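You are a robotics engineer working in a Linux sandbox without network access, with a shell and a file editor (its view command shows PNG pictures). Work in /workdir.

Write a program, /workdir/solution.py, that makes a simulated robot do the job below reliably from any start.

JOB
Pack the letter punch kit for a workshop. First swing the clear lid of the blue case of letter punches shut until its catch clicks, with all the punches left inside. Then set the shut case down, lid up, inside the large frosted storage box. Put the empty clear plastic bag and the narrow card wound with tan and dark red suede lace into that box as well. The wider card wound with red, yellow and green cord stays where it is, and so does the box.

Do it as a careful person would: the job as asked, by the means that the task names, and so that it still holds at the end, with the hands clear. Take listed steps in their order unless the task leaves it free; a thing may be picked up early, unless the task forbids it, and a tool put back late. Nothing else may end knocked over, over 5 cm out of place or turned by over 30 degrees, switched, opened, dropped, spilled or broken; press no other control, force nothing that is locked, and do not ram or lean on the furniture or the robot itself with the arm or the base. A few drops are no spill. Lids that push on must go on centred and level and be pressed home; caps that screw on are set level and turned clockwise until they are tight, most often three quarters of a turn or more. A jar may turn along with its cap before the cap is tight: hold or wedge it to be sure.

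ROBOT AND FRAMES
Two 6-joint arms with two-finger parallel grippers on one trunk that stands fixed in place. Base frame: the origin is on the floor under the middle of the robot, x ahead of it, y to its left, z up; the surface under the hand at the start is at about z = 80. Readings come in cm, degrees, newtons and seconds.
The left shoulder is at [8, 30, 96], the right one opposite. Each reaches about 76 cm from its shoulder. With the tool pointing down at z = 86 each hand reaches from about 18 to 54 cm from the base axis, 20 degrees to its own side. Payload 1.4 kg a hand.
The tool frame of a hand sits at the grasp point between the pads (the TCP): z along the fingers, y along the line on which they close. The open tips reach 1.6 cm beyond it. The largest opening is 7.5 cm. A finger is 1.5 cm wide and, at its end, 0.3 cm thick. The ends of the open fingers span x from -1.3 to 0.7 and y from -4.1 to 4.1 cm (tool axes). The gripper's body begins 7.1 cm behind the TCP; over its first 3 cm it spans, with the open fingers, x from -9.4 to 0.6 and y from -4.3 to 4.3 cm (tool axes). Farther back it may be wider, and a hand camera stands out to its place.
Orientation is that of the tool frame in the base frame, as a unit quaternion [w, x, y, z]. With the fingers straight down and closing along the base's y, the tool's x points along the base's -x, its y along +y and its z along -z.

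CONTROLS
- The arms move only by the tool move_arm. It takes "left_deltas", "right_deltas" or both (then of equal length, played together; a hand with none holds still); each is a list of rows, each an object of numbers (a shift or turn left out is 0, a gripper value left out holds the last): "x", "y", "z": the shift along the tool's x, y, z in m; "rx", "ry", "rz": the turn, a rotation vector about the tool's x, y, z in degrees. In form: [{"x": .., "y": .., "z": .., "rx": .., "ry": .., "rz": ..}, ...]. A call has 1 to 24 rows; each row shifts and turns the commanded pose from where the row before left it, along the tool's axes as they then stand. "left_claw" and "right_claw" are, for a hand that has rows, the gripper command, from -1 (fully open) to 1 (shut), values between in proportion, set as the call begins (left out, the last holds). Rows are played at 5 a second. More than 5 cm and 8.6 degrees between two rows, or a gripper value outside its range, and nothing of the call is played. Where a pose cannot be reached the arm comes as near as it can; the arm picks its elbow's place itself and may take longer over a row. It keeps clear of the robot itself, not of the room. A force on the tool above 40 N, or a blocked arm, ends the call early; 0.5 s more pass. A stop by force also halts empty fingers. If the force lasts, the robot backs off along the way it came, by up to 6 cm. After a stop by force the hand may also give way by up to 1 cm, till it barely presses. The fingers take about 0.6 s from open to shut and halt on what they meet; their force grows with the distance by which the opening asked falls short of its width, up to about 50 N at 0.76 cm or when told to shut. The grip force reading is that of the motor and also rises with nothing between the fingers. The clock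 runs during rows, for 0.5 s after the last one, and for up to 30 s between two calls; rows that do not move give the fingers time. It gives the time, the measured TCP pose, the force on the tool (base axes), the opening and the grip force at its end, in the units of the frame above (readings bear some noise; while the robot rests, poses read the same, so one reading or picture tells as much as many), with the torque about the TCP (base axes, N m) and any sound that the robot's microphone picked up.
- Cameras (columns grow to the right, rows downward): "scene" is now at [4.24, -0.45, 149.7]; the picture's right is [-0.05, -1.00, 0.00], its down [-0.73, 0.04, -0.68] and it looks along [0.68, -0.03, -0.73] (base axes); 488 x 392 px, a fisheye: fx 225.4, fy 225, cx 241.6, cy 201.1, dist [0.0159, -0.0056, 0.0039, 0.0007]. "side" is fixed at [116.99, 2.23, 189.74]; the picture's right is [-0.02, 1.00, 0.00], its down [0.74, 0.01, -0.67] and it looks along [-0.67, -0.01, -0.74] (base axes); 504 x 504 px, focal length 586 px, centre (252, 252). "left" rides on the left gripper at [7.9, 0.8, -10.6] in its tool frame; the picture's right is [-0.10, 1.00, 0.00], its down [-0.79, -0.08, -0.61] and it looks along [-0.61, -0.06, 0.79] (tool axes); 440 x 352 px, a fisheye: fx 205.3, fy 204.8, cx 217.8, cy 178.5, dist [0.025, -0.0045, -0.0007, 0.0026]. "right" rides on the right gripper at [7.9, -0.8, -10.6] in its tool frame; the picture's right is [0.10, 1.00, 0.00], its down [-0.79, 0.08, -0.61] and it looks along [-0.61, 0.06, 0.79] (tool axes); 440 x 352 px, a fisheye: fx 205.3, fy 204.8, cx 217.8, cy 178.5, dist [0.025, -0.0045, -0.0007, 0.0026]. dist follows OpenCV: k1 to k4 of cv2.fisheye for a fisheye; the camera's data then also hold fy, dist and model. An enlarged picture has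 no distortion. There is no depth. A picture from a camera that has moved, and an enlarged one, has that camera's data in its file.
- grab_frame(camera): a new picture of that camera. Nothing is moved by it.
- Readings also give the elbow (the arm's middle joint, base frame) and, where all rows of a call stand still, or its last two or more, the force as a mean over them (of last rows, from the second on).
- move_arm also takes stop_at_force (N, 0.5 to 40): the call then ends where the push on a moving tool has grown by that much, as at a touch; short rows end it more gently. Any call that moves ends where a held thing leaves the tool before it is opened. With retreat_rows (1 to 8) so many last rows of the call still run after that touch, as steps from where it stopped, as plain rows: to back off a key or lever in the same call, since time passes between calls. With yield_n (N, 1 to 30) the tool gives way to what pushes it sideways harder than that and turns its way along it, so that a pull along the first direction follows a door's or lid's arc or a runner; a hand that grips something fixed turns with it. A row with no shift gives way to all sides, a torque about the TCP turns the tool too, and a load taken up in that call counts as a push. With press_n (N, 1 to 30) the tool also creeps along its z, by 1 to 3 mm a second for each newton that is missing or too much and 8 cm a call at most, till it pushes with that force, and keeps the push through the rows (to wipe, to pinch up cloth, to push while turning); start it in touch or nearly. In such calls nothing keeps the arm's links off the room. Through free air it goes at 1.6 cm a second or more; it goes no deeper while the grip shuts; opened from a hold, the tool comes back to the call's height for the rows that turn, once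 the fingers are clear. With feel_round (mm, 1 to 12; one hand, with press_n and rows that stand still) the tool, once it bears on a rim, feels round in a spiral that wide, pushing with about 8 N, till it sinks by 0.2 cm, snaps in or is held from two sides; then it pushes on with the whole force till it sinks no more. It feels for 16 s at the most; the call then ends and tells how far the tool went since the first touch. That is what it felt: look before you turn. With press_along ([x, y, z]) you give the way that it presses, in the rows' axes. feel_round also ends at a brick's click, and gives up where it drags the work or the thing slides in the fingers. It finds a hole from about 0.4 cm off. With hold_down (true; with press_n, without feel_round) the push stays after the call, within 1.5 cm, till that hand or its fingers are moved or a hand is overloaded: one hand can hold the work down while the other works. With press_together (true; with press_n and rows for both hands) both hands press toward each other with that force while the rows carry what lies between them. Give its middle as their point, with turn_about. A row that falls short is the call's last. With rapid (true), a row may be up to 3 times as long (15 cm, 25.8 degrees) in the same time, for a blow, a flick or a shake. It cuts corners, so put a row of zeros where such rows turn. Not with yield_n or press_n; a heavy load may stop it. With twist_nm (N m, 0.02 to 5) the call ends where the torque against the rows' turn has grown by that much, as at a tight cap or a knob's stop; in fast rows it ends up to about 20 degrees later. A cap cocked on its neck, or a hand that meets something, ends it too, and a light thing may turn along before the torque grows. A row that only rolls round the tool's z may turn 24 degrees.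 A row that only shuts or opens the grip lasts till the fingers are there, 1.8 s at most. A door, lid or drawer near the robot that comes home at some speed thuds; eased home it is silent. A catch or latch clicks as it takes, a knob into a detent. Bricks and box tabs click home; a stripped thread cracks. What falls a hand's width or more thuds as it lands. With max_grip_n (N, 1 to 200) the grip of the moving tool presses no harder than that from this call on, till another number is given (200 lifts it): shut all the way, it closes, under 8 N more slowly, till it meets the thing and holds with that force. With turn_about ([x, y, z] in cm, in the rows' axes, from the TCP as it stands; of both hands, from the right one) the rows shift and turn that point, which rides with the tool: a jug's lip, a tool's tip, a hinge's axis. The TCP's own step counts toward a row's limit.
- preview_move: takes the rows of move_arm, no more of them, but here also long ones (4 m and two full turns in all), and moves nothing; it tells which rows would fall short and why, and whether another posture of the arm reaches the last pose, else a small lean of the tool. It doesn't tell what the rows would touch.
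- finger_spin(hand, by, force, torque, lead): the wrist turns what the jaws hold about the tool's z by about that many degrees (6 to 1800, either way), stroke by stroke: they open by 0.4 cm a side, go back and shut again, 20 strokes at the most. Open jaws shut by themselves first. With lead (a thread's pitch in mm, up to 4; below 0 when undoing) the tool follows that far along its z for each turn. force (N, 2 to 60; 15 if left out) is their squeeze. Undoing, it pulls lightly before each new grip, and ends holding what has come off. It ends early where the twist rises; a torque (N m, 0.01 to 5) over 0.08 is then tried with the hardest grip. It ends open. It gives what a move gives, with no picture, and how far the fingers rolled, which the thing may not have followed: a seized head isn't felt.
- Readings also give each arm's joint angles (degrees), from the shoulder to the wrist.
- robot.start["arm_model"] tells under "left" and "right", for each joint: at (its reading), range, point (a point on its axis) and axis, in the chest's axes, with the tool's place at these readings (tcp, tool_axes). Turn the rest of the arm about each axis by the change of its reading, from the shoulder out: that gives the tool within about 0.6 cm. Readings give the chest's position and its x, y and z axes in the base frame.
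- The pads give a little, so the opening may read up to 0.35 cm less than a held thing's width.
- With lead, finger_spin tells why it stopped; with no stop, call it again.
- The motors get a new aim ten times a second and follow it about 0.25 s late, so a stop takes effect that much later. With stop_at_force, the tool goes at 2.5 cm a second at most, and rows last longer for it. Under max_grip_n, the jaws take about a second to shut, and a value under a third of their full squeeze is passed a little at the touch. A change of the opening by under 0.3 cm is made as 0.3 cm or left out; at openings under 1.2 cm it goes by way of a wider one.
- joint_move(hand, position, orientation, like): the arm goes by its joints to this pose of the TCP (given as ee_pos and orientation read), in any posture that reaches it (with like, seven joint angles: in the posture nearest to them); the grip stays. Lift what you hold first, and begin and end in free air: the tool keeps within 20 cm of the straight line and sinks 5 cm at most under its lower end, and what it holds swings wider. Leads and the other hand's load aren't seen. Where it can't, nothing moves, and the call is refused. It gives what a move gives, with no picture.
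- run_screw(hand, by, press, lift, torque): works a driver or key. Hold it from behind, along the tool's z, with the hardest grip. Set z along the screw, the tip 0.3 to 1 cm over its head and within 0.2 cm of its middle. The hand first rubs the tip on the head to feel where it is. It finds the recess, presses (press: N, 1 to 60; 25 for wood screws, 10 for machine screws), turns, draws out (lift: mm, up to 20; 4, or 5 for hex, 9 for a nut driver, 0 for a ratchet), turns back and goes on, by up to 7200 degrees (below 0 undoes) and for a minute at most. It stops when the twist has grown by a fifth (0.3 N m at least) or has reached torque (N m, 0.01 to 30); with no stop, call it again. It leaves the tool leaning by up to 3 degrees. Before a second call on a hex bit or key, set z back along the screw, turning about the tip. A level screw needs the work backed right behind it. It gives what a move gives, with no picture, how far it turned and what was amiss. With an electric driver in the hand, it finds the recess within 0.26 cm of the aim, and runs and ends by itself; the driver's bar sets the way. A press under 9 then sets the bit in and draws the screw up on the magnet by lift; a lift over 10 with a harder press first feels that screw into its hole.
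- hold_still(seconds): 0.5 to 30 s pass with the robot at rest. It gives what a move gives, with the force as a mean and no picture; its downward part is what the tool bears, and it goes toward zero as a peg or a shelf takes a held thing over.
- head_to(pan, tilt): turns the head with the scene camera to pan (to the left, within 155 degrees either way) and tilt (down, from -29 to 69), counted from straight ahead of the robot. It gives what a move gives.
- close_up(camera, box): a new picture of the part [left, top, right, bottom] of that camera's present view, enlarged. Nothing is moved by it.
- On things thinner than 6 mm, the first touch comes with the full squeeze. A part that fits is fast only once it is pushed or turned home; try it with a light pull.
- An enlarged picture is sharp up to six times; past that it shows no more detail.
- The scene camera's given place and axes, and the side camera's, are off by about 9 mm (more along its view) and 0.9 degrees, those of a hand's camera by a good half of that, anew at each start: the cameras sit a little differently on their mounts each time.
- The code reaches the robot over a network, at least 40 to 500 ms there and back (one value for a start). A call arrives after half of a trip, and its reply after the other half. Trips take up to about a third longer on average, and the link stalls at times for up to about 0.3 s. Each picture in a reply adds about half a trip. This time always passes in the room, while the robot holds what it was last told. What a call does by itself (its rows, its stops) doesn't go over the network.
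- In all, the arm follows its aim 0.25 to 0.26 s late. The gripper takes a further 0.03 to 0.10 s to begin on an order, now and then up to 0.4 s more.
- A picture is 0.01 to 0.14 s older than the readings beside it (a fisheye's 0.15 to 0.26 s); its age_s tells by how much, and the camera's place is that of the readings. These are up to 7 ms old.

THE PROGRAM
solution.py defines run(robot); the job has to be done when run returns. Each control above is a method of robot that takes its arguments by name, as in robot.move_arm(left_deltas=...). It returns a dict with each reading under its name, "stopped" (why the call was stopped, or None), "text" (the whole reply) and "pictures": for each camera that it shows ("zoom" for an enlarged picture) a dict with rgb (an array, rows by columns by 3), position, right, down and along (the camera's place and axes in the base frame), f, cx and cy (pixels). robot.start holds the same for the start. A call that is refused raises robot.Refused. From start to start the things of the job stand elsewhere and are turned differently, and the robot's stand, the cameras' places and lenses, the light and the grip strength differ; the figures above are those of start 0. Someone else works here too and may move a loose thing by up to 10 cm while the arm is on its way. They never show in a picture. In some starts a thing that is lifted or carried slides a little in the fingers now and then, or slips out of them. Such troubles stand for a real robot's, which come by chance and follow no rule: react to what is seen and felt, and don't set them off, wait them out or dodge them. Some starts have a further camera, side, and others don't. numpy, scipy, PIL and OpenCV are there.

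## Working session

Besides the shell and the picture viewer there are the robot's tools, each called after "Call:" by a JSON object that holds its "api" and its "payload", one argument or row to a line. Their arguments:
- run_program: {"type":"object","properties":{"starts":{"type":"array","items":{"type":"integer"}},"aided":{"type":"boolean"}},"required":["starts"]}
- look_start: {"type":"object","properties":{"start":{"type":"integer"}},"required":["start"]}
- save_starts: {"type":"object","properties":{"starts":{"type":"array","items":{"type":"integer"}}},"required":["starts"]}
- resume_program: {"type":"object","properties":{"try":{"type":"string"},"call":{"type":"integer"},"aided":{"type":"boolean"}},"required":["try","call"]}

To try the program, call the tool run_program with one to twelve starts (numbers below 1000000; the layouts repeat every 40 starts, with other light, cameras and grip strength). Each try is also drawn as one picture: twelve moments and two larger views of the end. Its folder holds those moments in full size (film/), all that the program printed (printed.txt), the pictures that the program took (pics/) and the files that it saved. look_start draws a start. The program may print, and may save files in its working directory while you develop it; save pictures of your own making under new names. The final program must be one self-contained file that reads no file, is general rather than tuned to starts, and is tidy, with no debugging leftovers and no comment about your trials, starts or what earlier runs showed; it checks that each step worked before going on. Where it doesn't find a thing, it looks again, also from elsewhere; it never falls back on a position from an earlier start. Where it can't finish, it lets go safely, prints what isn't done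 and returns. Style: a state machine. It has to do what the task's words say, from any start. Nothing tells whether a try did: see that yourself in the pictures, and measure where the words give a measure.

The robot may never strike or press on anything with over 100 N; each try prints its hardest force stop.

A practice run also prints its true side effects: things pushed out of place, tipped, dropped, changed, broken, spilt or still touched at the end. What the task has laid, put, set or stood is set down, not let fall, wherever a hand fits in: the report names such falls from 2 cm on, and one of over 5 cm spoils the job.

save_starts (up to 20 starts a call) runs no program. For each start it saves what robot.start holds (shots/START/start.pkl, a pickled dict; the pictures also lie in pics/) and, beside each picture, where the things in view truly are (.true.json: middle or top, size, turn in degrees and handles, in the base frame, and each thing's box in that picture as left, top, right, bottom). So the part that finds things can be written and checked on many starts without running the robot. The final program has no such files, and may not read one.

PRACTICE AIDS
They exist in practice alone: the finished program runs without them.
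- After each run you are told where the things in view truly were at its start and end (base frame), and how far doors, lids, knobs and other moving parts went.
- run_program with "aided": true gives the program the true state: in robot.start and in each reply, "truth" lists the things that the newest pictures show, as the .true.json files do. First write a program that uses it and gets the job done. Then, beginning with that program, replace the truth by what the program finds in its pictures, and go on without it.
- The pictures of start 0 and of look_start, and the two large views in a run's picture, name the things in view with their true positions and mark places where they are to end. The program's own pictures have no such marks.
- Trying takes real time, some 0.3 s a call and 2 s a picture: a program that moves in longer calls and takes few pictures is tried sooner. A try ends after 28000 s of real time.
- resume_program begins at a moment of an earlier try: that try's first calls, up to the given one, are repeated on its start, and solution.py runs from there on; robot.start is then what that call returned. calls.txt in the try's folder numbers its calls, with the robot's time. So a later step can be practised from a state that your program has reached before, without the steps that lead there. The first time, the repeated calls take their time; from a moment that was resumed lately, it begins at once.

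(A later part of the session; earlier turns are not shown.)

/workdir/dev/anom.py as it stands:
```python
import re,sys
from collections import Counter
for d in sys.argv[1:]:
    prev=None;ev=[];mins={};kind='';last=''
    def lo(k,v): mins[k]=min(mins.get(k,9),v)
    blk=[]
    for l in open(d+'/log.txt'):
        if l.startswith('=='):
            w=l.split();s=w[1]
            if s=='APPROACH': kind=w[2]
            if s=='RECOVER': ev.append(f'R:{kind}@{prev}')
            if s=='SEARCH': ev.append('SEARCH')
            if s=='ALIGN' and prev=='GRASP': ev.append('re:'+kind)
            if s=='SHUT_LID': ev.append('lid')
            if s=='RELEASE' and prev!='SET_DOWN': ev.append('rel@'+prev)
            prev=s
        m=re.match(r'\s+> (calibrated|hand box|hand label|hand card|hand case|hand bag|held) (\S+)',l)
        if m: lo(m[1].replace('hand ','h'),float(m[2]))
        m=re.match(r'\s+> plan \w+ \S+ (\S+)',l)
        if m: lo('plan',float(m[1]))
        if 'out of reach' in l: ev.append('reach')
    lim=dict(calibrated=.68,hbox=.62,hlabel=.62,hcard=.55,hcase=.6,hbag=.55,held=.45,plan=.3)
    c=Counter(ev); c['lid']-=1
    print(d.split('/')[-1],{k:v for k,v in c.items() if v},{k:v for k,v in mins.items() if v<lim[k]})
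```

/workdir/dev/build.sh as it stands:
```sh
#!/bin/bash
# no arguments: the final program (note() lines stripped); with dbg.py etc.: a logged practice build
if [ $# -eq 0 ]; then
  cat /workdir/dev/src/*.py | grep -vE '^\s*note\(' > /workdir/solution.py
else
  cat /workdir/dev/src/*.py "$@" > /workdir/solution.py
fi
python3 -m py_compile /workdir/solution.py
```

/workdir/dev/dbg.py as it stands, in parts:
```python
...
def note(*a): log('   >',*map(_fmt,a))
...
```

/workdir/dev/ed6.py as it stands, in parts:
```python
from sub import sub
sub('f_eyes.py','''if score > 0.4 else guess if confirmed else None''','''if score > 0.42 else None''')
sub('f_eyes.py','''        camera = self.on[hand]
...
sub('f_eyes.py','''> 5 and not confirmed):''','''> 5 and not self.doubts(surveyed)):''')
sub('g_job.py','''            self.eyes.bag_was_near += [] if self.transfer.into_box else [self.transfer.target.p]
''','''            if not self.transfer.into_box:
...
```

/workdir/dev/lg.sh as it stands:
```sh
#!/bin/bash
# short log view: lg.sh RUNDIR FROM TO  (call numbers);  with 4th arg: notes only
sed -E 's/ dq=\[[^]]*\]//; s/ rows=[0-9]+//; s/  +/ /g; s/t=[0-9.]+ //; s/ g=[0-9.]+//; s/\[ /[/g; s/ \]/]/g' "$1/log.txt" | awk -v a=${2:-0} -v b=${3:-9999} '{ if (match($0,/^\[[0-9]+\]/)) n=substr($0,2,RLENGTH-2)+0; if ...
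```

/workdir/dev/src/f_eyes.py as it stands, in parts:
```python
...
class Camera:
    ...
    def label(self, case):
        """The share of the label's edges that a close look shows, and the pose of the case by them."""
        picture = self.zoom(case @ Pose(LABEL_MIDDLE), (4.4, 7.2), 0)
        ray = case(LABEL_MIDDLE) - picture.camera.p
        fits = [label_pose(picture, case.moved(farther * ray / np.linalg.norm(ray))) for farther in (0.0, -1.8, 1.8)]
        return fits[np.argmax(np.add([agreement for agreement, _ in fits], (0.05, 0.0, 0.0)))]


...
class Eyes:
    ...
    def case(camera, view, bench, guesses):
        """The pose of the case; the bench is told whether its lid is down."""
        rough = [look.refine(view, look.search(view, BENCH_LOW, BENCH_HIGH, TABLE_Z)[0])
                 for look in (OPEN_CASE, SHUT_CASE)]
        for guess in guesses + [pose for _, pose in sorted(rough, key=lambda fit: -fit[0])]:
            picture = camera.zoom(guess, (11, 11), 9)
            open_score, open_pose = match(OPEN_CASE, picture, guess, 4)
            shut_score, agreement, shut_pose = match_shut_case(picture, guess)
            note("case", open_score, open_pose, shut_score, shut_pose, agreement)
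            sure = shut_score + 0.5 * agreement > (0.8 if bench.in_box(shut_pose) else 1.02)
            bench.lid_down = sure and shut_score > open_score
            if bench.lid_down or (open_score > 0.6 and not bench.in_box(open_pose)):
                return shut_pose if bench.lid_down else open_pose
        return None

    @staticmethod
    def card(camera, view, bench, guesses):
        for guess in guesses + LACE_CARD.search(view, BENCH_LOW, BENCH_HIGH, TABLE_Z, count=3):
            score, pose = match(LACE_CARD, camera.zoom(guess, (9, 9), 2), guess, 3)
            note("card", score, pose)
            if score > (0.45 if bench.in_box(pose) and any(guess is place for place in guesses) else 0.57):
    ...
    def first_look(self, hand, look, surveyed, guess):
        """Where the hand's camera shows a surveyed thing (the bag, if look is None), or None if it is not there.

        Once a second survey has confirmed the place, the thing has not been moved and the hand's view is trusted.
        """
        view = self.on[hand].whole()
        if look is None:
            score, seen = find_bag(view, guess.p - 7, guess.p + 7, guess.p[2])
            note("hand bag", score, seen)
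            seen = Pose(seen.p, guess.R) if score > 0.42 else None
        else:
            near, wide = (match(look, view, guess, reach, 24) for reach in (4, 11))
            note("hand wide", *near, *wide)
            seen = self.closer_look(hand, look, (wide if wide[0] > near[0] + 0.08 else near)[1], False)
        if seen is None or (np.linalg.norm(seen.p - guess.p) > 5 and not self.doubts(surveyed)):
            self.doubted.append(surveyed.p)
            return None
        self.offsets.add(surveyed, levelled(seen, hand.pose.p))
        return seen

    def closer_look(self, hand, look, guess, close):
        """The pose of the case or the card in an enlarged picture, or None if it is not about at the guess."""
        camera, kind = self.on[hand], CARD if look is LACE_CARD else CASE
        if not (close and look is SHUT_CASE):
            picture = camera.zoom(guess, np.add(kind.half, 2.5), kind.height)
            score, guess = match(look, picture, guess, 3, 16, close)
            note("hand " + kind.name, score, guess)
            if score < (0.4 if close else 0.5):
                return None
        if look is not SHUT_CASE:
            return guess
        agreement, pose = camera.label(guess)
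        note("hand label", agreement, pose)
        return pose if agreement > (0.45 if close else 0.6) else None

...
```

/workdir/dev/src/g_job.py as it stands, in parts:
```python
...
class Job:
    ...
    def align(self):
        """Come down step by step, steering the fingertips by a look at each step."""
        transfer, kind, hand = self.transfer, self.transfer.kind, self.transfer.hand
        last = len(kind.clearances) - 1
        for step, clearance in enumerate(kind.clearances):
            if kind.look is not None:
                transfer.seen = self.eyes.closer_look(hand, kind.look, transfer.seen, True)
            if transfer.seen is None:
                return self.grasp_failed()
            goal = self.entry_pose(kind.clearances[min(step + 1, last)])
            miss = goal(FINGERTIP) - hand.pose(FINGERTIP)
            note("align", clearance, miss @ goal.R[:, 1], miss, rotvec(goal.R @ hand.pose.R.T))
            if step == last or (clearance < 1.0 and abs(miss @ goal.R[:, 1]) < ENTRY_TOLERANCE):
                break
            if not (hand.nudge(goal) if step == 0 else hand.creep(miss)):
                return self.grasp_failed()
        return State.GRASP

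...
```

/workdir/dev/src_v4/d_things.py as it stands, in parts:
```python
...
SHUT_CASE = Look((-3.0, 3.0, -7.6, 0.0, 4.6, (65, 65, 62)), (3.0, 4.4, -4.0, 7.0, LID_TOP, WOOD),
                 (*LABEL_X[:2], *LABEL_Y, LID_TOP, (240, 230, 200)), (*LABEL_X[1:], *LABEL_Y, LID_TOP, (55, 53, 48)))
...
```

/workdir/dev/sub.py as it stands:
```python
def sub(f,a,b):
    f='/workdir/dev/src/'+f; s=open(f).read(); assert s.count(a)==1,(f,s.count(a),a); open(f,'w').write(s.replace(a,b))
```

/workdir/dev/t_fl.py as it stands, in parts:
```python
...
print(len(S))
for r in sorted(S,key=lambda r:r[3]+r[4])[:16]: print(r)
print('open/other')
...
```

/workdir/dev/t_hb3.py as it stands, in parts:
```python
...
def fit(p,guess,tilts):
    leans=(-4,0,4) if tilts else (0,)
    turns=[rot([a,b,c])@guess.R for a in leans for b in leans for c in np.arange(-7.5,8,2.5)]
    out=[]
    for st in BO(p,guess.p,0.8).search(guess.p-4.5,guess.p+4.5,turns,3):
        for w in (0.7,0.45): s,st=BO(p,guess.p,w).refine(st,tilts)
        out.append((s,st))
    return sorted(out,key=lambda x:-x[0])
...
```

```bash
cd /workdir; sed -i 's/\[:16\]: print(r)/[:45]: print(r) if "022_start127" not in r[0] else 0/' dev/t_fl.py; python3 dev/t_fl.py | sed -n 1,40p
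```

```text
100
('023_start137', 0.59, 0.59, 0.59, 0.43, '== RECOVER')
('023_start137', 0.59, 0.59, 0.6, 0.43, '== RECOVER')
('025_start158', 0.47, 0.57, 0.57, 0.51, '== RECOVER')
('025_start158', 0.44, 0.57, 0.58, 0.55, '== RECOVER')
('021_start117', 0.65, 0.65, 0.66, 0.67, '== ALIGN')
('023_start136', 0.64, 0.64, 0.65, 0.68, '== ALIGN')
('022_start125', 0.67, 0.67, 0.67, 0.67, '== ALIGN')
('023_start133', 0.69, 0.69, 0.67, 0.68, '== ALIGN')
('023_start134', 0.7, 0.7, 0.68, 0.69, '== ALIGN')
('025_start158', 0.49, 0.57, 0.56, 0.82, '== ALIGN')
('021_start121', 0.71, 0.71, 0.69, 0.71, '== ALIGN')
('022_start124', 0.69, 0.69, 0.69, 0.71, '== ALIGN')
('025_start159', 0.7, 0.7, 0.68, 0.72, '== ALIGN')
('021_start120', 0.72, 0.72, 0.71, 0.7, '== ALIGN')
('025_start161', 0.67, 0.67, 0.68, 0.74, '== ALIGN')
('021_start112', 0.73, 0.73, 0.72, 0.71, '== ALIGN')
('022_start117', 0.64, 0.64, 0.66, 0.79, '== ALIGN')
('023_start137', 0.62, 0.62, 0.63, 0.87, '== ALIGN')
('023_start134', 0.75, 0.75, 0.73, 0.78, '== ALIGN')
('025_start161', 0.71, 0.71, 0.71, 0.8, '== ALIGN')
('023_start127', 0.75, 0.75, 0.75, 0.79, '== ALIGN')
('023_start133', 0.76, 0.76, 0.75, 0.8, '== ALIGN')
('023_start127', 0.76, 0.76, 0.76, 0.82, '== ALIGN')
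('023_start133', 0.78, 0.78, 0.77, 0.81, '== ALIGN')
('021_start121', 0.8, 0.8, 0.79, 0.81, '== ALIGN')
('023_start136', 0.79, 0.79, 0.77, 0.83, '== ALIGN')
('025_start160', 0.8, 0.8, 0.78, 0.82, '== ALIGN')
('023_start137', 0.78, 0.78, 0.78, 0.83, '== ALIGN')
('021_start117', 0.8, 0.8, 0.78, 0.84, '== ALIGN')
('021_start121', 0.79, 0.79, 0.78, 0.84, '== ALIGN')
('025_start159', 0.81, 0.81, 0.79, 0.83, '== ALIGN')
('023_start127', 0.65, 0.65, 0.68, 0.95, '== ALIGN')
('025_start157', 0.81, 0.81, 0.8, 0.83, '== ALIGN')
open/other
('022_start130', 0.66, 0.66, 0.59, None, '== SURVEY')
('023_start132', 0.64, 0.64, 0.62, None, '== SURVEY')
('021_start122', 0.64, 0.64, 0.63, None, '== SURVEY')
('023_start127', 0.67, 0.67, 0.64, None, '== SURVEY')
('025_start159', 0.67, 0.67, 0.64, None, '== SURVEY')
```

```bash
cd /workdir/dev; cp -r src src_v5; cat > ed7.py <<'E'
from sub import sub
sub('f_eyes.py','''            seen = self.closer_look(hand, look, (wide if wide[0] > near[0] + 0.08 else near)[1], False)
''','''            rough = [near, wide] if wide[0] > near[0] + 0.08 else [near]
            _, seen = max((self.closer_look(hand, look, pose, False) for _, pose in rough), key=lambda fit: fit[0])
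''')
sub('f_eyes.py','''        """The pose of the case or the card in an enlarged picture, or None if it is not about at the guess."""
''','''        """The score and pose of the case or the card in an enlarged picture; no pose if it is not at the guess."""
''')
sub('f_eyes.py','''                return None
        if look is not SHUT_CASE:
            return guess
        agreement, pose = camera.label(guess)
        note("hand label", agreement, pose)
        return pose if agreement > (0.45 if close else 0.6) else None
''','''                return score, None
            if look is not SHUT_CASE:
                return score, guess
        agreement, pose = camera.label(guess)
        note("hand label", agreement, pose)
        return agreement, pose if agreement > (0.45 if close else 0.6) else None
''')
sub('g_job.py','''                transfer.seen = self.eyes.closer_look(hand, kind.look, transfer.seen, True)
''','''                _, transfer.seen = self.eyes.closer_look(hand, kind.look, transfer.seen, True)
''')
E
python3 ed7.py; ./build.sh dbg.py; grep -n closer_look src/*.py
```

```text
src/f_eyes.py:238:            _, seen = max((self.closer_look(hand, look, pose, False) for _, pose in rough), key=lambda fit: fit[0])
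src/f_eyes.py:245:    def closer_look(self, hand, look, guess, close):
src/g_job.py:233:                _, transfer.seen = self.eyes.closer_look(hand, kind.look, transfer.seen, True)
```

Call:
{"api": "run_program", "payload": {
  "starts": [158,137,165,166,167,168,169,170,171,172,173,174],
  "aided": true
}}

```text
start 158: the program ran to its end; ended at 668 s after 380 calls; force stops 0; side effects: none; picture: runs/026_start158/film.png
truly, at the start (base frame, cm): punch case lid middle [54.1, 0.0, 85.7], turned to 105.0 degrees (shut 0.0, open 105.0); letter punch case middle [47.3, 0.0, 81.4], turned -90.0 degrees; frosted storage box top [48.7, -32.0, 80.3], turned -97.0 degrees; clear cord bag middle [47.5, 19.0, 81.2]; frosted storage box middle [48.7, -32.0, 85.2], turned -97.0 degrees; suede lace card middle [43.7, 38.8, 81.2], turned -39.0 degrees; letter punch middle [45.5, 7.5, 82.6], turned -90.0 degrees; letter punch middle [47.5, 7.5, 82.6], turned -90.0 degrees; letter punch middle [49.5, 7.5, 82.6], turned -90.0 degrees; letter punch middle [45.5, 6.0, 82.6], turned -90.0 degrees; letter punch middle [47.5, 6.0, 82.6], turned -90.0 degrees; letter punch middle [49.5, 6.0, 82.6], turned -90.0 degrees; letter punch middle [45.5, 4.5, 82.6], turned -90.0 degrees; letter punch middle [45.5, -7.5, 82.6], turned -90.0 degrees; letter punch middle [47.5, 4.5, 82.6], turned -90.0 degrees; letter punch middle [49.5, 4.5, 82.6], turned -90.0 degrees
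truly, at the end (base frame, cm): punch case lid middle [49.3, -25.8, 85.1], turned to -0.0 degrees (shut 0.0, open 105.0); letter punch case middle [49.2, -25.8, 81.8], turned -97.0 degrees; clear cord bag middle [50.5, -41.5, 80.8]; frosted storage box middle [48.7, -32.0, 85.2], turned -97.0 degrees; suede lace card middle [47.9, -41.2, 81.8], turned 172.0 degrees
truly, parts that move: punch case lid turns from 0 (shut) to 105 (open) degrees: 105 at the start, -0 to 105 on the way, -0 at the end; coil winder crank turns from 0 (shut) to 360 (open) degrees: 0 at the start, 0 to 0 on the way, 0 at the end; copper wire reel turns from 0 (shut) to 360 (open) degrees: 0 at the start, 0 to 0 on the way, 0 at the end; spray bottle trigger turns from 0 (shut) to 20 (open) degrees: -0 at the start, -0 to -0 on the way, -0 at the end
The kit is packed.

start 137: the program ran to its end; ended at 622 s after 304 calls; force stops 0; side effects: none; picture: runs/026_start137/film.png
truly, at the start (base frame, cm): punch case lid middle [54.1, 0.0, 85.7], turned to 105.0 degrees (shut 0.0, open 105.0); letter punch case middle [47.3, 0.0, 81.4], turned -90.0 degrees; frosted storage box top [44.9, -30.1, 80.3], turned -90.0 degrees; clear cord bag middle [47.5, 19.0, 81.2]; frosted storage box middle [44.9, -30.1, 85.2], turned -90.0 degrees; suede lace card middle [39.2, 44.2, 81.2], turned 96.0 degrees; letter punch middle [45.5, -7.5, 82.6], turned -90.0 degrees; letter punch middle [45.5, 7.5, 82.6], turned -90.0 degrees; letter punch middle [47.5, -7.5, 82.6], turned -90.0 degrees; letter punch middle [47.5, 7.5, 82.6], turned -90.0 degrees; letter punch middle [49.5, -7.5, 82.6], turned -90.0 degrees; letter punch middle [49.5, 7.5, 82.6], turned -90.0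 degrees; letter punch middle [45.5, -6.0, 82.6], turned -90.0 degrees; letter punch middle [45.5, 6.0, 82.6], turned -90.0 degrees; letter punch middle [47.5, -6.0, 82.6], turned -90.0 degrees; letter punch middle [47.5, 6.0, 82.6], turned -90.0 degrees
truly, at the end (base frame, cm): punch case lid middle [44.9, -23.7, 85.1], turned to -0.0 degrees (shut 0.0, open 105.0); letter punch case middle [45.1, -23.7, 81.8], turned 90.0 degrees; frosted storage box top [44.9, -30.1, 80.3], turned -90.0 degrees; clear cord bag middle [44.8, -38.2, 80.8]; frosted storage box middle [44.9, -30.1, 85.2], turned -90.0 degrees; suede lace card middle [45.3, -38.1, 81.8], turned 176.0 degrees
truly, parts that move: punch case lid turns from 0 (shut) to 105 (open) degrees: 105 at the start, -0 to 105 on the way, -0 at the end; coil winder crank turns from 0 (shut) to 360 (open) degrees: 0 at the start, 0 to 0 on the way, 0 at the end; copper wire reel turns from 0 (shut) to 360 (open) degrees: 0 at the start, 0 to 0 on the way, 0 at the end; spray bottle trigger turns from 0 (shut) to 20 (open) degrees: -0 at the start, -0 to -0 on the way, -0 at the end
The kit is packed.

start 165: the program ran to its end; ended at 465 s after 250 calls; force stops 0; side effects: none; picture: runs/026_start165/film.png
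truly, at the start (base frame, cm): punch case lid middle [49.1, 5.0, 85.7], turned to 105.0 degrees (shut 0.0, open 105.0); letter punch case middle [42.3, 5.0, 81.4], turned -90.0 degrees; frosted storage box top [39.5, -27.2, 80.3], turned 106.0 degrees; clear cord bag middle [42.5, 24.0, 81.2]; frosted storage box middle [39.5, -27.2, 85.2], turned 106.0 degrees; suede lace card middle [38.3, 45.8, 81.2], turned -118.0 degrees; letter punch middle [40.5, 12.5, 82.6], turned -90.0 degrees; letter punch middle [42.5, 12.5, 82.6], turned -90.0 degrees; letter punch middle [44.5, 12.5, 82.6], turned -90.0 degrees; letter punch middle [40.5, 11.0, 82.6], turned -90.0 degrees; letter punch middle [42.5, 11.0, 82.6], turned -90.0 degrees; letter punch middle [44.5, 11.0, 82.6], turned -90.0 degrees; letter punch middle [40.5, 9.5, 82.6], turned -90.0 degrees; letter punch middle [42.5, 9.5, 82.6], turned -90.0 degrees; letter punch middle [44.5, 9.5, 82.6], turned -90.0 degrees; letter punch middle [40.5, 8.0, 82.6], turned -90.0 degrees
truly, at the end (base frame, cm): punch case lid middle [37.3, -21.4, 85.1], turned to -0.0 degrees (shut 0.0, open 105.0); letter punch case middle [37.1, -21.5, 81.8], turned -74.0 degrees; frosted storage box top [39.5, -27.2, 80.3], turned 106.0 degrees; clear cord bag middle [41.7, -35.4, 80.7]; frosted storage box middle [39.5, -27.2, 85.2], turned 106.0 degrees; suede lace card middle [42.3, -35.6, 81.7], turned -166.0 degrees; letter punch middle [37.5, -29.2, 83.0], turned -74.0 degrees; letter punch middle [37.1, -27.8, 83.0], turned -74.0 degrees; letter punch middle [36.6, -26.3, 83.0], turned -74.0 degrees
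truly, parts that move: punch case lid turns from 0 (shut) to 105 (open) degrees: 105 at the start, -0 to 105 on the way, -0 at the end; coil winder crank turns from 0 (shut) to 360 (open) degrees: 0 at the start, 0 to 0 on the way, 0 at the end; spray bottle trigger turns from 0 (shut) to 20 (open) degrees: -0 at the start, -0 to -0 on the way, -0 at the end
The kit is packed.

start 166: the program ran to its end; ended at 496 s after 224 calls; force stops 0; side effects: none; picture: runs/026_start166/film.png
truly, at the start (base frame, cm): punch case lid middle [49.1, -5.0, 85.7], turned to 105.0 degrees (shut 0.0, open 105.0); letter punch case middle [42.3, -5.0, 81.4], turned -90.0 degrees; frosted storage box top [40.1, -44.4, 80.3], turned -121.0 degrees; clear cord bag middle [42.5, 14.0, 81.2]; frosted storage box middle [40.1, -44.4, 85.2], turned -121.0 degrees; suede lace card middle [34.4, 28.0, 81.2], turned 37.0 degrees; letter punch middle [40.5, -12.5, 82.6], turned -90.0 degrees; letter punch middle [42.5, -12.5, 82.6], turned -90.0 degrees; letter punch middle [40.5, -11.0, 82.6], turned -90.0 degrees; letter punch middle [44.5, -12.5, 82.6], turned -90.0 degrees; letter punch middle [42.5, -11.0, 82.6], turned -90.0 degrees; letter punch middle [40.5, -9.5, 82.6], turned -90.0 degrees; letter punch middle [44.5, -11.0, 82.6], turned -90.0 degrees; letter punch middle [42.5, -9.5, 82.6], turned -90.0 degrees; letter punch middle [40.5, -8.0, 82.6], turned -90.0 degrees; letter punch middle [44.5, -9.5, 82.6], turned -90.0 degrees
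truly, at the end (base frame, cm): punch case lid middle [44.3, -39.6, 85.1], turned to -0.0 degrees (shut 0.0, open 105.0); letter punch case middle [44.1, -39.5, 81.8], turned -122.0 degrees; frosted storage box top [40.1, -44.4, 80.3], turned -121.0 degrees; clear cord bag middle [36.6, -52.4, 80.7]; frosted storage box middle [40.1, -44.4, 85.2], turned -121.0 degrees; suede lace card middle [35.4, -51.7, 81.7], turned 145.0 degrees; letter punch middle [38.7, -45.0, 83.0], turned -122.0 degrees; letter punch middle [39.5, -43.7, 83.0], turned -122.0 degrees; letter punch middle [40.4, -46.0, 83.0], turned -122.0 degrees; letter punch middle [40.2, -42.4, 83.0], turned -122.0 degrees; letter punch middle [41.2, -44.7, 83.0], turned -122.0 degrees; letter punch middle [42.1, -47.1, 83.0], turned -122.0 degrees; letter punch middle [41.0, -41.1, 83.0], turned -122.0 degrees; letter punch middle [42.0, -43.5, 83.0], turned -122.0 degrees; letter punch middle [42.9, -45.8, 83.0], turned -122.0 degrees; letter punch middle [41.8, -39.8, 83.0], turned -122.0 degrees
truly, parts that move: punch case lid turns from 0 (shut) to 105 (open) degrees: 105 at the start, -0 to 105 on the way, -0 at the end; coil winder crank turns from 0 (shut) to 360 (open) degrees: 0 at the start, 0 to 0 on the way, 0 at the end; copper wire reel turns from 0 (shut) to 360 (open) degrees: 0 at the start, 0 to 0 on the way, 0 at the end
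The kit is packed.

start 167: the program ran to its end; ended at 699 s after 312 calls; force stops 0; side effects: none; picture: runs/026_start167/film.png
truly, at the start (base frame, cm): punch case lid middle [49.1, 5.0, 85.7], turned to 105.0 degrees (shut 0.0, open 105.0); letter punch case middle [42.3, 5.0, 81.4], turned -90.0 degrees; frosted storage box top [37.7, -22.8, 80.3], turned -86.0 degrees; clear cord bag middle [42.5, 24.0, 81.2]; frosted storage box middle [37.7, -22.8, 85.2], turned -86.0 degrees; suede lace card middle [47.9, 49.5, 81.2], turned -175.0 degrees; letter punch middle [40.5, 12.5, 82.6], turned -90.0 degrees; letter punch middle [42.5, 12.5, 82.6], turned -90.0 degrees; letter punch middle [44.5, 12.5, 82.6], turned -90.0 degrees; letter punch middle [40.5, 11.0, 82.6], turned -90.0 degrees; letter punch middle [42.5, 11.0, 82.6], turned -90.0 degrees; letter punch middle [44.5, 11.0, 82.6], turned -90.0 degrees; letter punch middle [40.5, 9.5, 82.6], turned -90.0 degrees; letter punch middle [42.5, 9.5, 82.6], turned -90.0 degrees; letter punch middle [44.5, 9.5, 82.6], turned -90.0 degrees; letter punch middle [40.5, 8.0, 82.6], turned -90.0 degrees
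truly, at the end (base frame, cm): punch case lid middle [37.7, -16.8, 85.1], turned to -0.0 degrees (shut 0.0, open 105.0); letter punch case middle [37.9, -16.8, 81.8], turned 94.0 degrees; clear cord bag middle [35.2, -31.8, 81.1]; frosted storage box middle [37.7, -22.8, 85.2], turned -86.0 degrees; suede lace card middle [38.7, -31.9, 81.7], turned 180.0 degrees
truly, parts that move: punch case lid turns from 0 (shut) to 105 (open) degrees: 105 at the start, -0 to 105 on the way, -0 at the end; coil winder crank turns from 0 (shut) to 360 (open) degrees: 0 at the start, 0 to 0 on the way, 0 at the end; copper wire reel turns from 0 (shut) to 360 (open) degrees: 0 at the start, 0 to 0 on the way, 0 at the end; spray bottle trigger turns from 0 (shut) to 20 (open) degrees: -0 at the start, -0 to -0 on the way, -0 at the end; ultrasonic cleaner lid turns from 0 (shut) to 98 (open) degrees: -0 at the start, -0 to -0 on the way, -0 at the end; ultrasonic cleaner start key slides from 0 (shut) to 2 (open) mm: -0 at the start, -0 to -0 on the way, -0 at the end
The kit is packed.

start 168: the program ran to its end; ended at 405 s after 219 calls; force stops 0; side effects: none; picture: runs/026_start168/film.png
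truly, at the start (base frame, cm): punch case lid middle [44.1, 0.0, 85.7], turned to 105.0 degrees (shut 0.0, open 105.0); letter punch case middle [37.3, 0.0, 81.4], turned -90.0 degrees; frosted storage box top [37.1, -28.7, 80.3], turned 102.0 degrees; clear cord bag middle [37.5, 19.0, 81.2]; frosted storage box middle [37.1, -28.7, 85.2], turned 102.0 degrees; suede lace card middle [31.4, 43.2, 81.2], turned -143.0 degrees; letter punch middle [39.5, 7.5, 82.6], turned -90.0 degrees; letter punch middle [37.5, 7.5, 82.6], turned -90.0 degrees; letter punch middle [39.5, -7.5, 82.6], turned -90.0 degrees; letter punch middle [37.5, -7.5, 82.6], turned -90.0 degrees; letter punch middle [35.5, 7.5, 82.6], turned -90.0 degrees; letter punch middle [35.5, -7.5, 82.6], turned -90.0 degrees; copper ring middle [57.2, 44.5, 80.7], turned -90.0 degrees; letter punch middle [39.5, 6.0, 82.6], turned -90.0 degrees; letter punch middle [37.5, 6.0, 82.6], turned -90.0 degrees; letter punch middle [39.5, -6.0, 82.6], turned -90.0 degrees
truly, at the end (base frame, cm): punch case lid middle [35.7, -22.1, 85.1], turned to -0.0 degrees (shut 0.0, open 105.0); letter punch case middle [35.9, -22.0, 81.8], turned 102.0 degrees; clear cord bag middle [35.6, -38.6, 81.3]; frosted storage box middle [37.1, -28.7, 85.2], turned 102.0 degrees; suede lace card middle [38.6, -37.4, 81.7], turned -173.0 degrees; letter punch middle [35.3, -29.8, 83.0], turned 102.0 degrees; letter punch middle [35.0, -28.4, 83.0], turned 102.0 degrees; letter punch middle [34.6, -26.9, 83.0], turned 102.0 degrees; letter punch middle [34.3, -25.4, 83.0], turned 102.0 degrees; letter punch middle [34.0, -23.9, 83.0], turned 102.0 degrees
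truly, parts that move: punch case lid turns from 0 (shut) to 105 (open) degrees: 105 at the start, -0 to 105 on the way, -0 at the end; spray bottle trigger turns from 0 (shut) to 20 (open) degrees: -0 at the start, -0 to -0 on the way, -0 at the end; ultrasonic cleaner start key slides from 0 (shut) to 2 (open) mm: -0 at the start, -0 to -0 on the way, -0 at the end; coil winder crank turns from 0 (shut) to 360 (open) degrees: 0 at the start, 0 to 0 on the way, 0 at the end; copper wire reel turns from 0 (shut) to 360 (open) degrees: 0 at the start, 0 to 0 on the way, 0 at the end
The kit is packed.

start 169: the program ran to its end; ended at 523 s after 266 calls; force stops 0; side effects: none; picture: runs/026_start169/film.png
truly, at the start (base frame, cm): punch case lid middle [44.1, 5.0, 85.7], turned to 105.0 degrees (shut 0.0, open 105.0); letter punch case middle [37.3, 5.0, 81.4], turned -90.0 degrees; frosted storage box top [36.4, -28.3, 80.3], turned -84.0 degrees; clear cord bag middle [37.5, 24.0, 81.2]; frosted storage box middle [36.4, -28.3, 85.2], turned -84.0 degrees; suede lace card middle [31.6, 43.2, 81.2], turned 54.0 degrees; letter punch middle [39.5, 12.5, 82.6], turned -90.0 degrees; letter punch middle [37.5, 12.5, 82.6], turned -90.0 degrees; letter punch middle [35.5, 12.5, 82.6], turned -90.0 degrees; letter punch middle [39.5, 11.0, 82.6], turned -90.0 degrees; letter punch middle [37.5, 11.0, 82.6], turned -90.0 degrees; letter punch middle [35.5, 11.0, 82.6], turned -90.0 degrees; letter punch middle [39.5, 9.5, 82.6], turned -90.0 degrees; letter punch middle [37.5, 9.5, 82.6], turned -90.0 degrees; letter punch middle [35.5, 9.5, 82.6], turned -90.0 degrees; letter punch middle [39.5, 8.0, 82.6], turned -90.0 degrees
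truly, at the end (base frame, cm): punch case lid middle [35.4, -22.4, 85.1], turned to -0.0 degrees (shut 0.0, open 105.0); letter punch case middle [35.2, -22.5, 81.8], turned -84.0 degrees; frosted storage box top [36.4, -28.3, 80.3], turned -84.0 degrees; clear cord bag middle [38.9, -36.4, 80.9]; frosted storage box middle [36.4, -28.3, 85.2], turned -84.0 degrees; suede lace card middle [37.3, -37.9, 81.8], turned 6.0 degrees; letter punch middle [34.2, -30.2, 83.0], turned -84.0 degrees; letter punch middle [34.0, -28.7, 83.0], turned -84.0 degrees; letter punch middle [33.9, -27.2, 83.0], turned -84.0 degrees; letter punch middle [36.2, -30.0, 83.0], turned -84.0 degrees; letter punch middle [36.0, -28.5, 83.0], turned -84.0 degrees; letter punch middle [33.7, -25.7, 83.0], turned -84.0 degrees; letter punch middle [38.2, -29.7, 83.0], turned -84.0 degrees; letter punch middle [33.6, -24.2, 83.0], turned -84.0 degrees; letter punch middle [38.0, -28.3, 83.0], turned -84.0 degrees
truly, parts that move: punch case lid turns from 0 (shut) to 105 (open) degrees: 105 at the start, -0 to 105 on the way, -0 at the end; coil winder crank turns from 0 (shut) to 360 (open) degrees: 0 at the start, 0 to 0 on the way, 0 at the end; copper wire reel turns from 0 (shut) to 360 (open) degrees: 0 at the start, 0 to 0 on the way, 0 at the end; punch guide turns from 0 (shut) to 100 (open) degrees: -0 at the start, -0 to -0 on the way, -0 at the end
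The kit is packed.

start 170: the program ran to its end; ended at 575 s after 311 calls; force stops 0; side effects: none; picture: runs/026_start170/film.png
truly, at the start (base frame, cm): punch case lid middle [54.1, 0.0, 85.7], turned to 105.0 degrees (shut 0.0, open 105.0); letter punch case middle [47.3, 0.0, 81.4], turned -90.0 degrees; frosted storage box top [45.6, -38.7, 80.3], turned -79.0 degrees; clear cord bag middle [47.5, 19.0, 81.2]; frosted storage box middle [45.6, -38.7, 85.2], turned -79.0 degrees; suede lace card middle [39.1, 42.3, 81.2], turned 70.0 degrees; letter punch middle [45.5, -7.5, 82.6], turned -90.0 degrees; letter punch middle [45.5, 7.5, 82.6], turned -90.0 degrees; letter punch middle [47.5, -7.5, 82.6], turned -90.0 degrees; letter punch middle [47.5, 7.5, 82.6], turned -90.0 degrees; letter punch middle [49.5, -7.5, 82.6], turned -90.0 degrees; letter punch middle [49.5, 7.5, 82.6], turned -90.0 degrees; letter punch middle [45.5, -6.0, 82.6], turned -90.0 degrees; letter punch middle [45.5, 6.0, 82.6], turned -90.0 degrees; letter punch middle [47.5, -6.0, 82.6], turned -90.0 degrees; letter punch middle [47.5, 6.0, 82.6], turned -90.0 degrees
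truly, at the end (base frame, cm): punch case lid middle [47.7, -45.4, 85.1], turned to -0.0 degrees (shut 0.0, open 105.0); letter punch case middle [47.9, -45.3, 81.8], turned 103.0 degrees; frosted storage box top [45.6, -38.7, 80.3], turned -79.0 degrees; clear cord bag middle [40.1, -31.6, 81.3]; frosted storage box middle [45.6, -38.7, 85.2], turned -79.0 degrees; suede lace card middle [44.0, -30.5, 81.7], turned -175.0 degrees
truly, parts that move: punch case lid turns from 0 (shut) to 105 (open) degrees: 105 at the start, -0 to 105 on the way, -0 at the end; coil winder crank turns from 0 (shut) to 360 (open) degrees: 0 at the start, 0 to 0 on the way, 0 at the end; copper wire reel turns from 0 (shut) to 360 (open) degrees: 0 at the start, 0 to 0 on the way, 0 at the end; spray bottle trigger turns from 0 (shut) to 20 (open) degrees: -0 at the start, -0 to -0 on the way, -0 at the end
The kit is packed.

start 171: the program ran to its end; ended at 477 s after 242 calls; force stops 0; side effects: none; picture: runs/026_start171/film.png
truly, at the start (base frame, cm): punch case lid middle [54.1, -10.0, 85.7], turned to 105.0 degrees (shut 0.0, open 105.0); letter punch case middle [47.3, -10.0, 81.4], turned -90.0 degrees; frosted storage box top [45.4, -38.2, 80.3], turned -109.0 degrees; clear cord bag middle [47.5, 9.0, 81.2]; frosted storage box middle [45.4, -38.2, 85.2], turned -109.0 degrees; suede lace card middle [54.6, 29.3, 81.2], turned 149.0 degrees; letter punch middle [45.5, -17.5, 82.6], turned -90.0 degrees; letter punch middle [45.5, -16.0, 82.6], turned -90.0 degrees; letter punch middle [47.5, -17.5, 82.6], turned -90.0 degrees; letter punch middle [45.5, -14.5, 82.6], turned -90.0 degrees; letter punch middle [47.5, -16.0,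 82.6], turned -90.0 degrees; letter punch middle [45.5, -13.0, 82.6], turned -90.0 degrees; letter punch middle [49.5, -17.5, 82.6], turned -90.0 degrees; letter punch middle [47.5, -14.5, 82.6], turned -90.0 degrees; letter punch middle [49.5, -16.0, 82.6], turned -90.0 degrees; letter punch middle [45.5, -11.5, 82.6], turned -90.0 degrees
truly, at the end (base frame, cm): punch case lid middle [48.4, -31.4, 85.1], turned to -0.0 degrees (shut 0.0, open 105.0); letter punch case middle [48.6, -31.4, 81.8], turned 71.0 degrees; frosted storage box top [45.5, -38.1, 80.3], turned -109.0 degrees; clear cord bag middle [39.9, -44.7, 81.4]; frosted storage box middle [45.5, -38.1, 85.2], turned -109.0 degrees; suede lace card middle [43.5, -45.3, 81.8], turned 154.0 degrees; letter punch middle [44.0, -37.8, 83.0], turned 71.0 degrees
truly, parts that move: punch case lid turns from 0 (shut) to 105 (open) degrees: 105 at the start, -0 to 105 on the way, -0 at the end; coil winder crank turns from 0 (shut) to 360 (open) degrees: 0 at the start, 0 to 0 on the way, 0 at the end; copper wire reel turns from 0 (shut) to 360 (open) degrees: 0 at the start, 0 to 0 on the way, 0 at the end; spray bottle trigger turns from 0 (shut) to 20 (open) degrees: -0 at the start, -0 to -0 on the way, -0 at the end; ultrasonic cleaner lid turns from 0 (shut) to 98 (open) degrees: -0 at the start, -0 to -0 on the way, -0 at the end
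The kit is packed.

start 172: the program ran to its end; ended at 554 s after 251 calls; force stops 0; side effects: none; picture: runs/026_start172/film.png
truly, at the start (base frame, cm): punch case lid middle [49.1, 0.0, 85.7], turned to 105.0 degrees (shut 0.0, open 105.0); letter punch case middle [42.3, 0.0, 81.4], turned -90.0 degrees; frosted storage box top [39.7, -29.2, 80.3], turned 88.0 degrees; clear cord bag middle [42.5, 19.0, 81.2]; frosted storage box middle [39.7, -29.2, 85.2], turned 88.0 degrees; suede lace card middle [47.8, 36.0, 81.2], turned -115.0 degrees; letter punch middle [40.5, -7.5, 82.6], turned -90.0 degrees; letter punch middle [42.5, -7.5, 82.6], turned -90.0 degrees; letter punch middle [40.5, 7.5, 82.6], turned -90.0 degrees; letter punch middle [42.5, 7.5, 82.6], turned -90.0 degrees; letter punch middle [44.5, -7.5, 82.6], turned -90.0 degrees; letter punch middle [44.5, 7.5, 82.6], turned -90.0 degrees; letter punch middle [40.5, -6.0, 82.6], turned -90.0 degrees; letter punch middle [42.5, -6.0, 82.6], turned -90.0 degrees; letter punch middle [40.5, 6.0, 82.6], turned -90.0 degrees; letter punch middle [42.5, 6.0, 82.6], turned -90.0 degrees
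truly, at the end (base frame, cm): punch case lid middle [41.3, -35.1, 85.1], turned to -0.0 degrees (shut 0.0, open 105.0); letter punch case middle [41.4, -35.0, 81.8], turned 88.0 degrees; frosted storage box top [39.7, -29.2, 80.3], turned 88.0 degrees; clear cord bag middle [42.7, -20.1, 80.9]; frosted storage box middle [39.7, -29.2, 85.2], turned 88.0 degrees; suede lace card middle [38.2, -20.2, 81.7], turned -6.0 degrees; letter punch middle [39.0, -42.5, 83.0], turned 88.0 degrees; letter punch middle [39.0, -41.0, 83.0], turned 88.0 degrees; letter punch middle [39.1, -39.5, 83.0], turned 88.0 degrees; letter punch middle [39.1, -38.0, 83.0], turned 88.0 degrees; letter punch middle [41.0, -42.5, 83.0], turned 88.0 degrees; letter punch middle [41.0, -41.0, 83.0], turned 88.0 degrees; letter punch middle [41.1, -39.5, 83.0], turned 88.0 degrees; letter punch middle [43.0, -42.6, 83.0], turned 88.0 degrees; letter punch middle [43.0, -41.1, 83.0], turned 88.0 degrees; letter punch middle [43.1, -39.6, 83.0], turned 88.0 degrees
truly, parts that move: punch case lid turns from 0 (shut) to 105 (open) degrees: 105 at the start, -0 to 105 on the way, -0 at the end; ultrasonic cleaner start key slides from 0 (shut) to 2 (open) mm: -0 at the start, -0 to -0 on the way, -0 at the end
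The kit is packed.

start 173: the program ran to its end; ended at 719 s after 330 calls; force stops 0; side effects: none; picture: runs/026_start173/film.png
truly, at the start (base frame, cm): punch case lid middle [44.1, 10.0, 85.7], turned to 105.0 degrees (shut 0.0, open 105.0); letter punch case middle [37.3, 10.0, 81.4], turned -90.0 degrees; frosted storage box top [37.5, -20.0, 80.3], turned -90.0 degrees; clear cord bag middle [37.5, 29.0, 81.2]; frosted storage box middle [37.5, -20.0, 85.2], turned -90.0 degrees; suede lace card middle [28.5, 49.0, 81.2], turned 155.0 degrees; letter punch middle [39.5, 17.5, 82.6], turned -90.0 degrees; letter punch middle [37.5, 17.5, 82.6], turned -90.0 degrees; letter punch middle [35.5, 17.5, 82.6], turned -90.0 degrees; letter punch middle [39.5, 16.0, 82.6], turned -90.0 degrees; letter punch middle [37.5, 16.0, 82.6], turned -90.0 degrees; letter punch middle [35.5, 16.0, 82.6], turned -90.0 degrees; letter punch middle [39.5, 14.5, 82.6], turned -90.0 degrees; letter punch middle [37.5, 14.5, 82.6], turned -90.0 degrees; letter punch middle [35.5, 14.5, 82.6], turned -90.0 degrees; letter punch middle [39.5, 13.0, 82.6], turned -90.0 degrees
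truly, at the end (base frame, cm): punch case lid middle [37.9, -13.5, 85.1], turned to -0.0 degrees (shut 0.0, open 105.0); letter punch case middle [38.1, -13.5, 81.8], turned 89.0 degrees; frosted storage box top [37.5, -20.0, 80.3], turned -90.0 degrees; clear cord bag middle [37.0, -28.5, 80.8]; frosted storage box middle [37.5, -20.0, 85.2], turned -90.0 degrees; suede lace card middle [36.6, -28.4, 81.8], turned 175.0 degrees
truly, parts that move: punch case lid turns from 0 (shut) to 105 (open) degrees: 105 at the start, -0 to 105 on the way, -0 at the end; coil winder crank turns from 0 (shut) to 360 (open) degrees: 0 at the start, 0 to 0 on the way, 0 at the end; copper wire reel turns from 0 (shut) to 360 (open) degrees: 0 at the start, 0 to 0 on the way, 0 at the end
The kit is packed.

start 174: the program ran to its end; ended at 705 s after 420 calls; force stops 0; side effects: none; picture: runs/026_start174/film.png
truly, at the start (base frame, cm): punch case lid middle [49.1, 10.0, 85.7], turned to 105.0 degrees (shut 0.0, open 105.0); letter punch case middle [42.3, 10.0, 81.4], turned -90.0 degrees; frosted storage box top [39.9, -19.5, 80.3], turned 119.0 degrees; clear cord bag middle [42.5, 29.0, 81.2]; frosted storage box middle [39.9, -19.5, 85.2], turned 119.0 degrees; suede lace card middle [35.1, 55.6, 81.2], turned 104.0 degrees; letter punch middle [40.5, 17.5, 82.6], turned -90.0 degrees; letter punch middle [42.5, 17.5, 82.6], turned -90.0 degrees; letter punch middle [44.5, 17.5, 82.6], turned -90.0 degrees; letter punch middle [40.5, 16.0, 82.6], turned -90.0 degrees; letter punch middle [42.5, 16.0, 82.6], turned -90.0 degrees; letter punch middle [44.5, 16.0, 82.6], turned -90.0 degrees; letter punch middle [40.5, 14.5, 82.6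], turned -90.0 degrees; letter punch middle [42.5, 14.5, 82.6], turned -90.0 degrees; letter punch middle [44.5, 14.5, 82.6], turned -90.0 degrees; letter punch middle [40.5, 13.0, 82.6], turned -90.0 degrees
truly, at the end (base frame, cm): punch case lid middle [37.0, -14.7, 85.1], turned to -0.0 degrees (shut 0.0, open 105.0); letter punch case middle [37.1, -14.6, 81.8], turned 119.0 degrees; clear cord bag middle [46.3, -24.1, 81.3]; frosted storage box middle [39.9, -19.5, 85.2], turned 119.0 degrees; suede lace card middle [43.2, -28.5, 81.7], turned -153.0 degrees
truly, parts that move: punch case lid turns from 0 (shut) to 105 (open) degrees: 105 at the start, -0 to 105 on the way, -0 at the end; coil winder crank turns from 0 (shut) to 360 (open) degrees: 0 at the start, 0 to 0 on the way, 0 at the end; copper wire reel turns from 0 (shut) to 360 (open) degrees: 0 at the start, 0 to 0 on the way, 0 at the end; spray bottle trigger turns from 0 (shut) to 20 (open) degrees: -0 at the start, -0 to -0 on the way, -0 at the end
The kit is packed.
```

```bash
cd /workdir; python3 dev/anom.py runs/026_*; W=140 dev/lg.sh runs/026_start158 45 70 n;  W=140 dev/lg.sh runs/026_start137 40 70 n
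```

```text
026_start137 {'reach': 1} {'hcase': 0.58}
026_start158 {'re:case': 2, 'R:case@LIFT': 1} {'hcase': 0.52, 'hlabel': 0.55}
026_start165 {} {}
026_start166 {} {}
026_start167 {} {}
026_start168 {} {}
026_start169 {'re:case': 1} {}
026_start170 {'R:case@LIFT': 1, 're:case': 1, 'reach': 1} {}
026_start171 {'re:case': 1} {'hbox': 0.58}
026_start172 {} {}
026_start173 {'reach': 2, 'R:bag@LIFT': 1} {}
026_start174 {'re:case': 3, 'R:case@SET_DOWN': 2, 'rel@RECOVER': 1} {'held': 0.34}
 > hand wide 0.47 <47.70 -1.66 80.00 y-0.5> 0.56 <54.05 -12.68 80.00 y10.2>
 > hand case 0.52 <47.68 1.48 80.00 y-4.2>
 > hand label 0.81 <47.48 1.62 79.16 y-4.1 t[2.5 3.5]>
 > hand case 0.57 <54.06 -13.02 80.00 y9.5>
 > hand label 0.55 <54.23 -12.43 80.06 y7.9 t[-0.2 -5.]>
== ALIGN
 > hand label 0.87 <47.89 0.96 79.36 y-3.8 t[1.3 3.4]>
 > align 4.20 0.40 [0.22 -0.74 -2.33] [-0.98 0.8 0.21]
 > hand label 0.94 <47.96 0.80 79.36 y-3.8 t[1.1 3.4]>
 > align 2.70 0.11 [0.03 -0.37 -1.02] [-0.48 0.27 -0.03]
 > hand label 0.91 <47.90 0.64 79.35 y-4.1 t[1. 3.6]>
 > align 1.60 -0.13 [-0.2 -0.23 -0.83] [-0.32 0.59 -0.42]
 > hand label 0.93 <47.96 0.63 79.34 y-4.0 t[1. 3.8]>
 > align 0.80 0.04 [0.04 0.12 -0.12] [-0.2 0.49 -0.36]
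== GRASP
 > grasped [0.32 0.69 2.59]
== LIFT
 > case 0.37 <45.05 -2.63 80.00 y24.1> 0.88 <47.67 -1.03 80.00 y-1.2> 0.95
 > card 0.67 <40.26 42.61 80.00 y98.8>
 > bag 0.74 <48.21 17.36 80.00 y0.0>
 > plan case 0.32 0.64
== APPROACH case left src [47.7 -1. 80.] -1 tgt [46. -6. 80.] 90 table tilt 40
 > hand wide 0.58 <47.17 0.50 80.00 y-2.4> 0.59 <55.56 -14.18 80.00 y14.9>
 > hand case 0.58 <47.24 0.44 80.00 y-2.2>
 > hand label 0.88 <47.13 0.50 79.71 y-2.2 t[1. 1.4]>
== ALIGN
 > hand label 0.95 <47.71 0.24 79.89 y-1.8 t[-0.4 0.3]>
 > align 4.20 0.33 [0.31 -0.43 -2.22] [-1.18 -0.47 0.26]
 > hand label 0.90 <47.75 0.23 79.84 y-1.6 t[-0.6 0.4]>
 > align 2.70 0.00 [-0.01 -0.05 -1.] [-0.32 0.45 0.07]
 > hand label 0.88 <47.71 0.21 79.82 y-1.7 t[-0.6 0.7]>
 > align 1.60 -0.03 [-0.04 -0.03 -0.95] [-0.25 0.73 0.07]
 > hand label 0.81 <47.68 0.14 79.81 y-1.8 t[-0.7 0.8]>
 > align 0.80 -0.06 [-0.07 -0.02 -0.29] [-0.21 0.99 -0.05]
== GRASP
 > grasped [0.02 0.07 2.47]
== LIFT
== CARRY
```

```bash
cd /workdir; W=175 dev/lg.sh runs/026_start174 44 290 n | grep -v "hand label\|> align\|> card\|> bag"
```

```text
 > hand wide 0.77 <42.69 8.87 80.00 y1.6> 0.77 <42.69 8.87 80.00 y1.6>
 > hand case 0.75 <42.72 8.89 80.00 y1.8>
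== ALIGN
== GRASP
== ALIGN
== GRASP
== ALIGN
[88] TRUTH LID [[42.4, 10.0, 84.7], -0.0]
== GRASP
== ALIGN
[102] TRUTH LID [[42.5, 10.0, 84.7], -0.0]
== GRASP
 > grasped [-0.2 0.18 2.7]
== LIFT
[120] TRUTH LID [[41.7, 10.4, 97.2], 0.1] CASE [[41.5, 10.4, 94.0], -90.0, 0]
 > held 0.34 <-0.81 0.83 0.20 y-0.2 t[-0.1 6.2]>
== CARRY
[124] TRUTH LID [[41.8, 9.0, 97.4], 0.1] CASE [[41.8, 9.1, 94.1], 44.0, 5]
 > held 0.45 <-1.78 -1.30 -1.10 y-2.2 t[-5.2 17.8]>
== SET_DOWN
[128] TRUTH LID [[41.7, 9.0, 84.9], -0.0] CASE [[41.7, 9.0, 81.6], 43.0, 4]
 > held 0.39 <-0.41 -0.76 -0.21 y0.0 t[-5.2 3.]>
 > set down [0.06 -0.21 3.68]
== RECOVER
== LIFT
[135] TRUTH LID [[41.8, 9.0, 96.1], 0.1] CASE [[41.8, 9.1, 92.8], 43.0, 5]
 > held 0.43 <-1.63 -3.13 -1.76 y-2.8 t[-6.1 15.7]>
== CARRY
[138] TRUTH LID [[42.6, 9.6, 95.8], 0.1] CASE [[42.3, 9.7, 92.6], -90.0, 3]
 > held 0.36 <-1.31 -4.31 -1.38 y-3.6 t[-12.4 12.1]>
== SET_DOWN
[142] TRUTH LID [[42.4, 9.6, 84.7], -0.0] CASE [[42.3, 9.6, 81.4], -90.0, 0]
 > held 0.43 <-0.17 1.80 0.70 y0.3 t[-0.2 -0.3]>
 > set down [0. -0.19 3.44]
== RECOVER
== RELEASE
== SURVEY
[154] TRUTH LID [[42.6, 9.6, 84.7], -0.0] CASE [[42.4, 9.6, 81.4], -90.0, 0]
 > box 1.06 <40.25 -20.06 82.13 y29.7>
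 > case 0.36 <41.18 7.19 80.00 y25.9> 0.88 <43.75 8.85 80.00 y0.6> 0.85
 > plan case -0.26 0.55
== APPROACH case left src [43.7 8.8 80.] 1 tgt [43. 9. 80.] 135 table tilt 30
 > hand wide 0.77 <42.81 8.52 80.00 y1.4> 0.77 <42.81 8.52 80.00 y1.4>
 > hand case 0.75 <42.86 8.49 80.00 y1.6>
== ALIGN
== GRASP
 > grasped [-0.16 0.2 2.47]
== LIFT
== CARRY
== SET_DOWN
 > set down [0.49 -0.14 0.32]
== RELEASE
== SURVEY
[208] TRUTH LID [[42.4, 9.2, 84.7], -0.0] CASE [[42.6, 9.1, 81.4], 43.0, 0]
 > box 1.06 <40.35 -20.08 82.04 y29.7>
 > case 0.38 <40.24 8.01 80.00 y-17.9> 0.74 <43.41 8.76 80.00 y134.7> 0.81
 > plan case 1.32 1.32
== SIGHT_BOX
 > hand box 0.81 <39.76 -19.73 79.97 y29.7>
== APPROACH case right src [43.4 8.8 80.] 135 tgt [38.4 -15.1 80.3] -150 box tilt 30
 > hand wide 0.78 <42.89 11.59 80.00 y135.3> 0.78 <42.89 11.59 80.00 y135.3>
 > hand case 0.75 <42.79 11.59 80.00 y135.4>
== ALIGN
== GRASP
 > grasped [-0.14 0.05 2.75]
== LIFT
== CARRY
[248] TRUTH LID [[36.7, -14.9, 102.0], 0.1] CASE [[36.9, -14.7, 98.7], 120.0, 2]
 > box moved 0.83 0.83 <40.27 -20.03 82.13 y30.0>
== SET_DOWN
 > set down [0.31 0.01 0.32]
== RELEASE
== SURVEY
[265] TRUTH LID [[37.0, -14.7, 85.1], -0.0] CASE [[37.1, -14.6, 81.8], 119.0, 0]
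 > box 1.01 <40.31 -20.12 82.06 y29.9>
 > case 0.41 <36.36 -14.94 80.30 y5.9> 0.84 <38.22 -15.98 80.30 y-149.4> 0.71
 > plan bag 0.45 0.85
== APPROACH bag left src [43.3 27.6 80.] 0 tgt [43. 9. 80.] 120 table tilt 15
 > hand bag 0.72 <43.45 28.26 80.00 y0.0>
== ALIGN
== GRASP
 > grasped [-0.12 0.02 1.96]
== LIFT
== CARRY
== SET_DOWN
```

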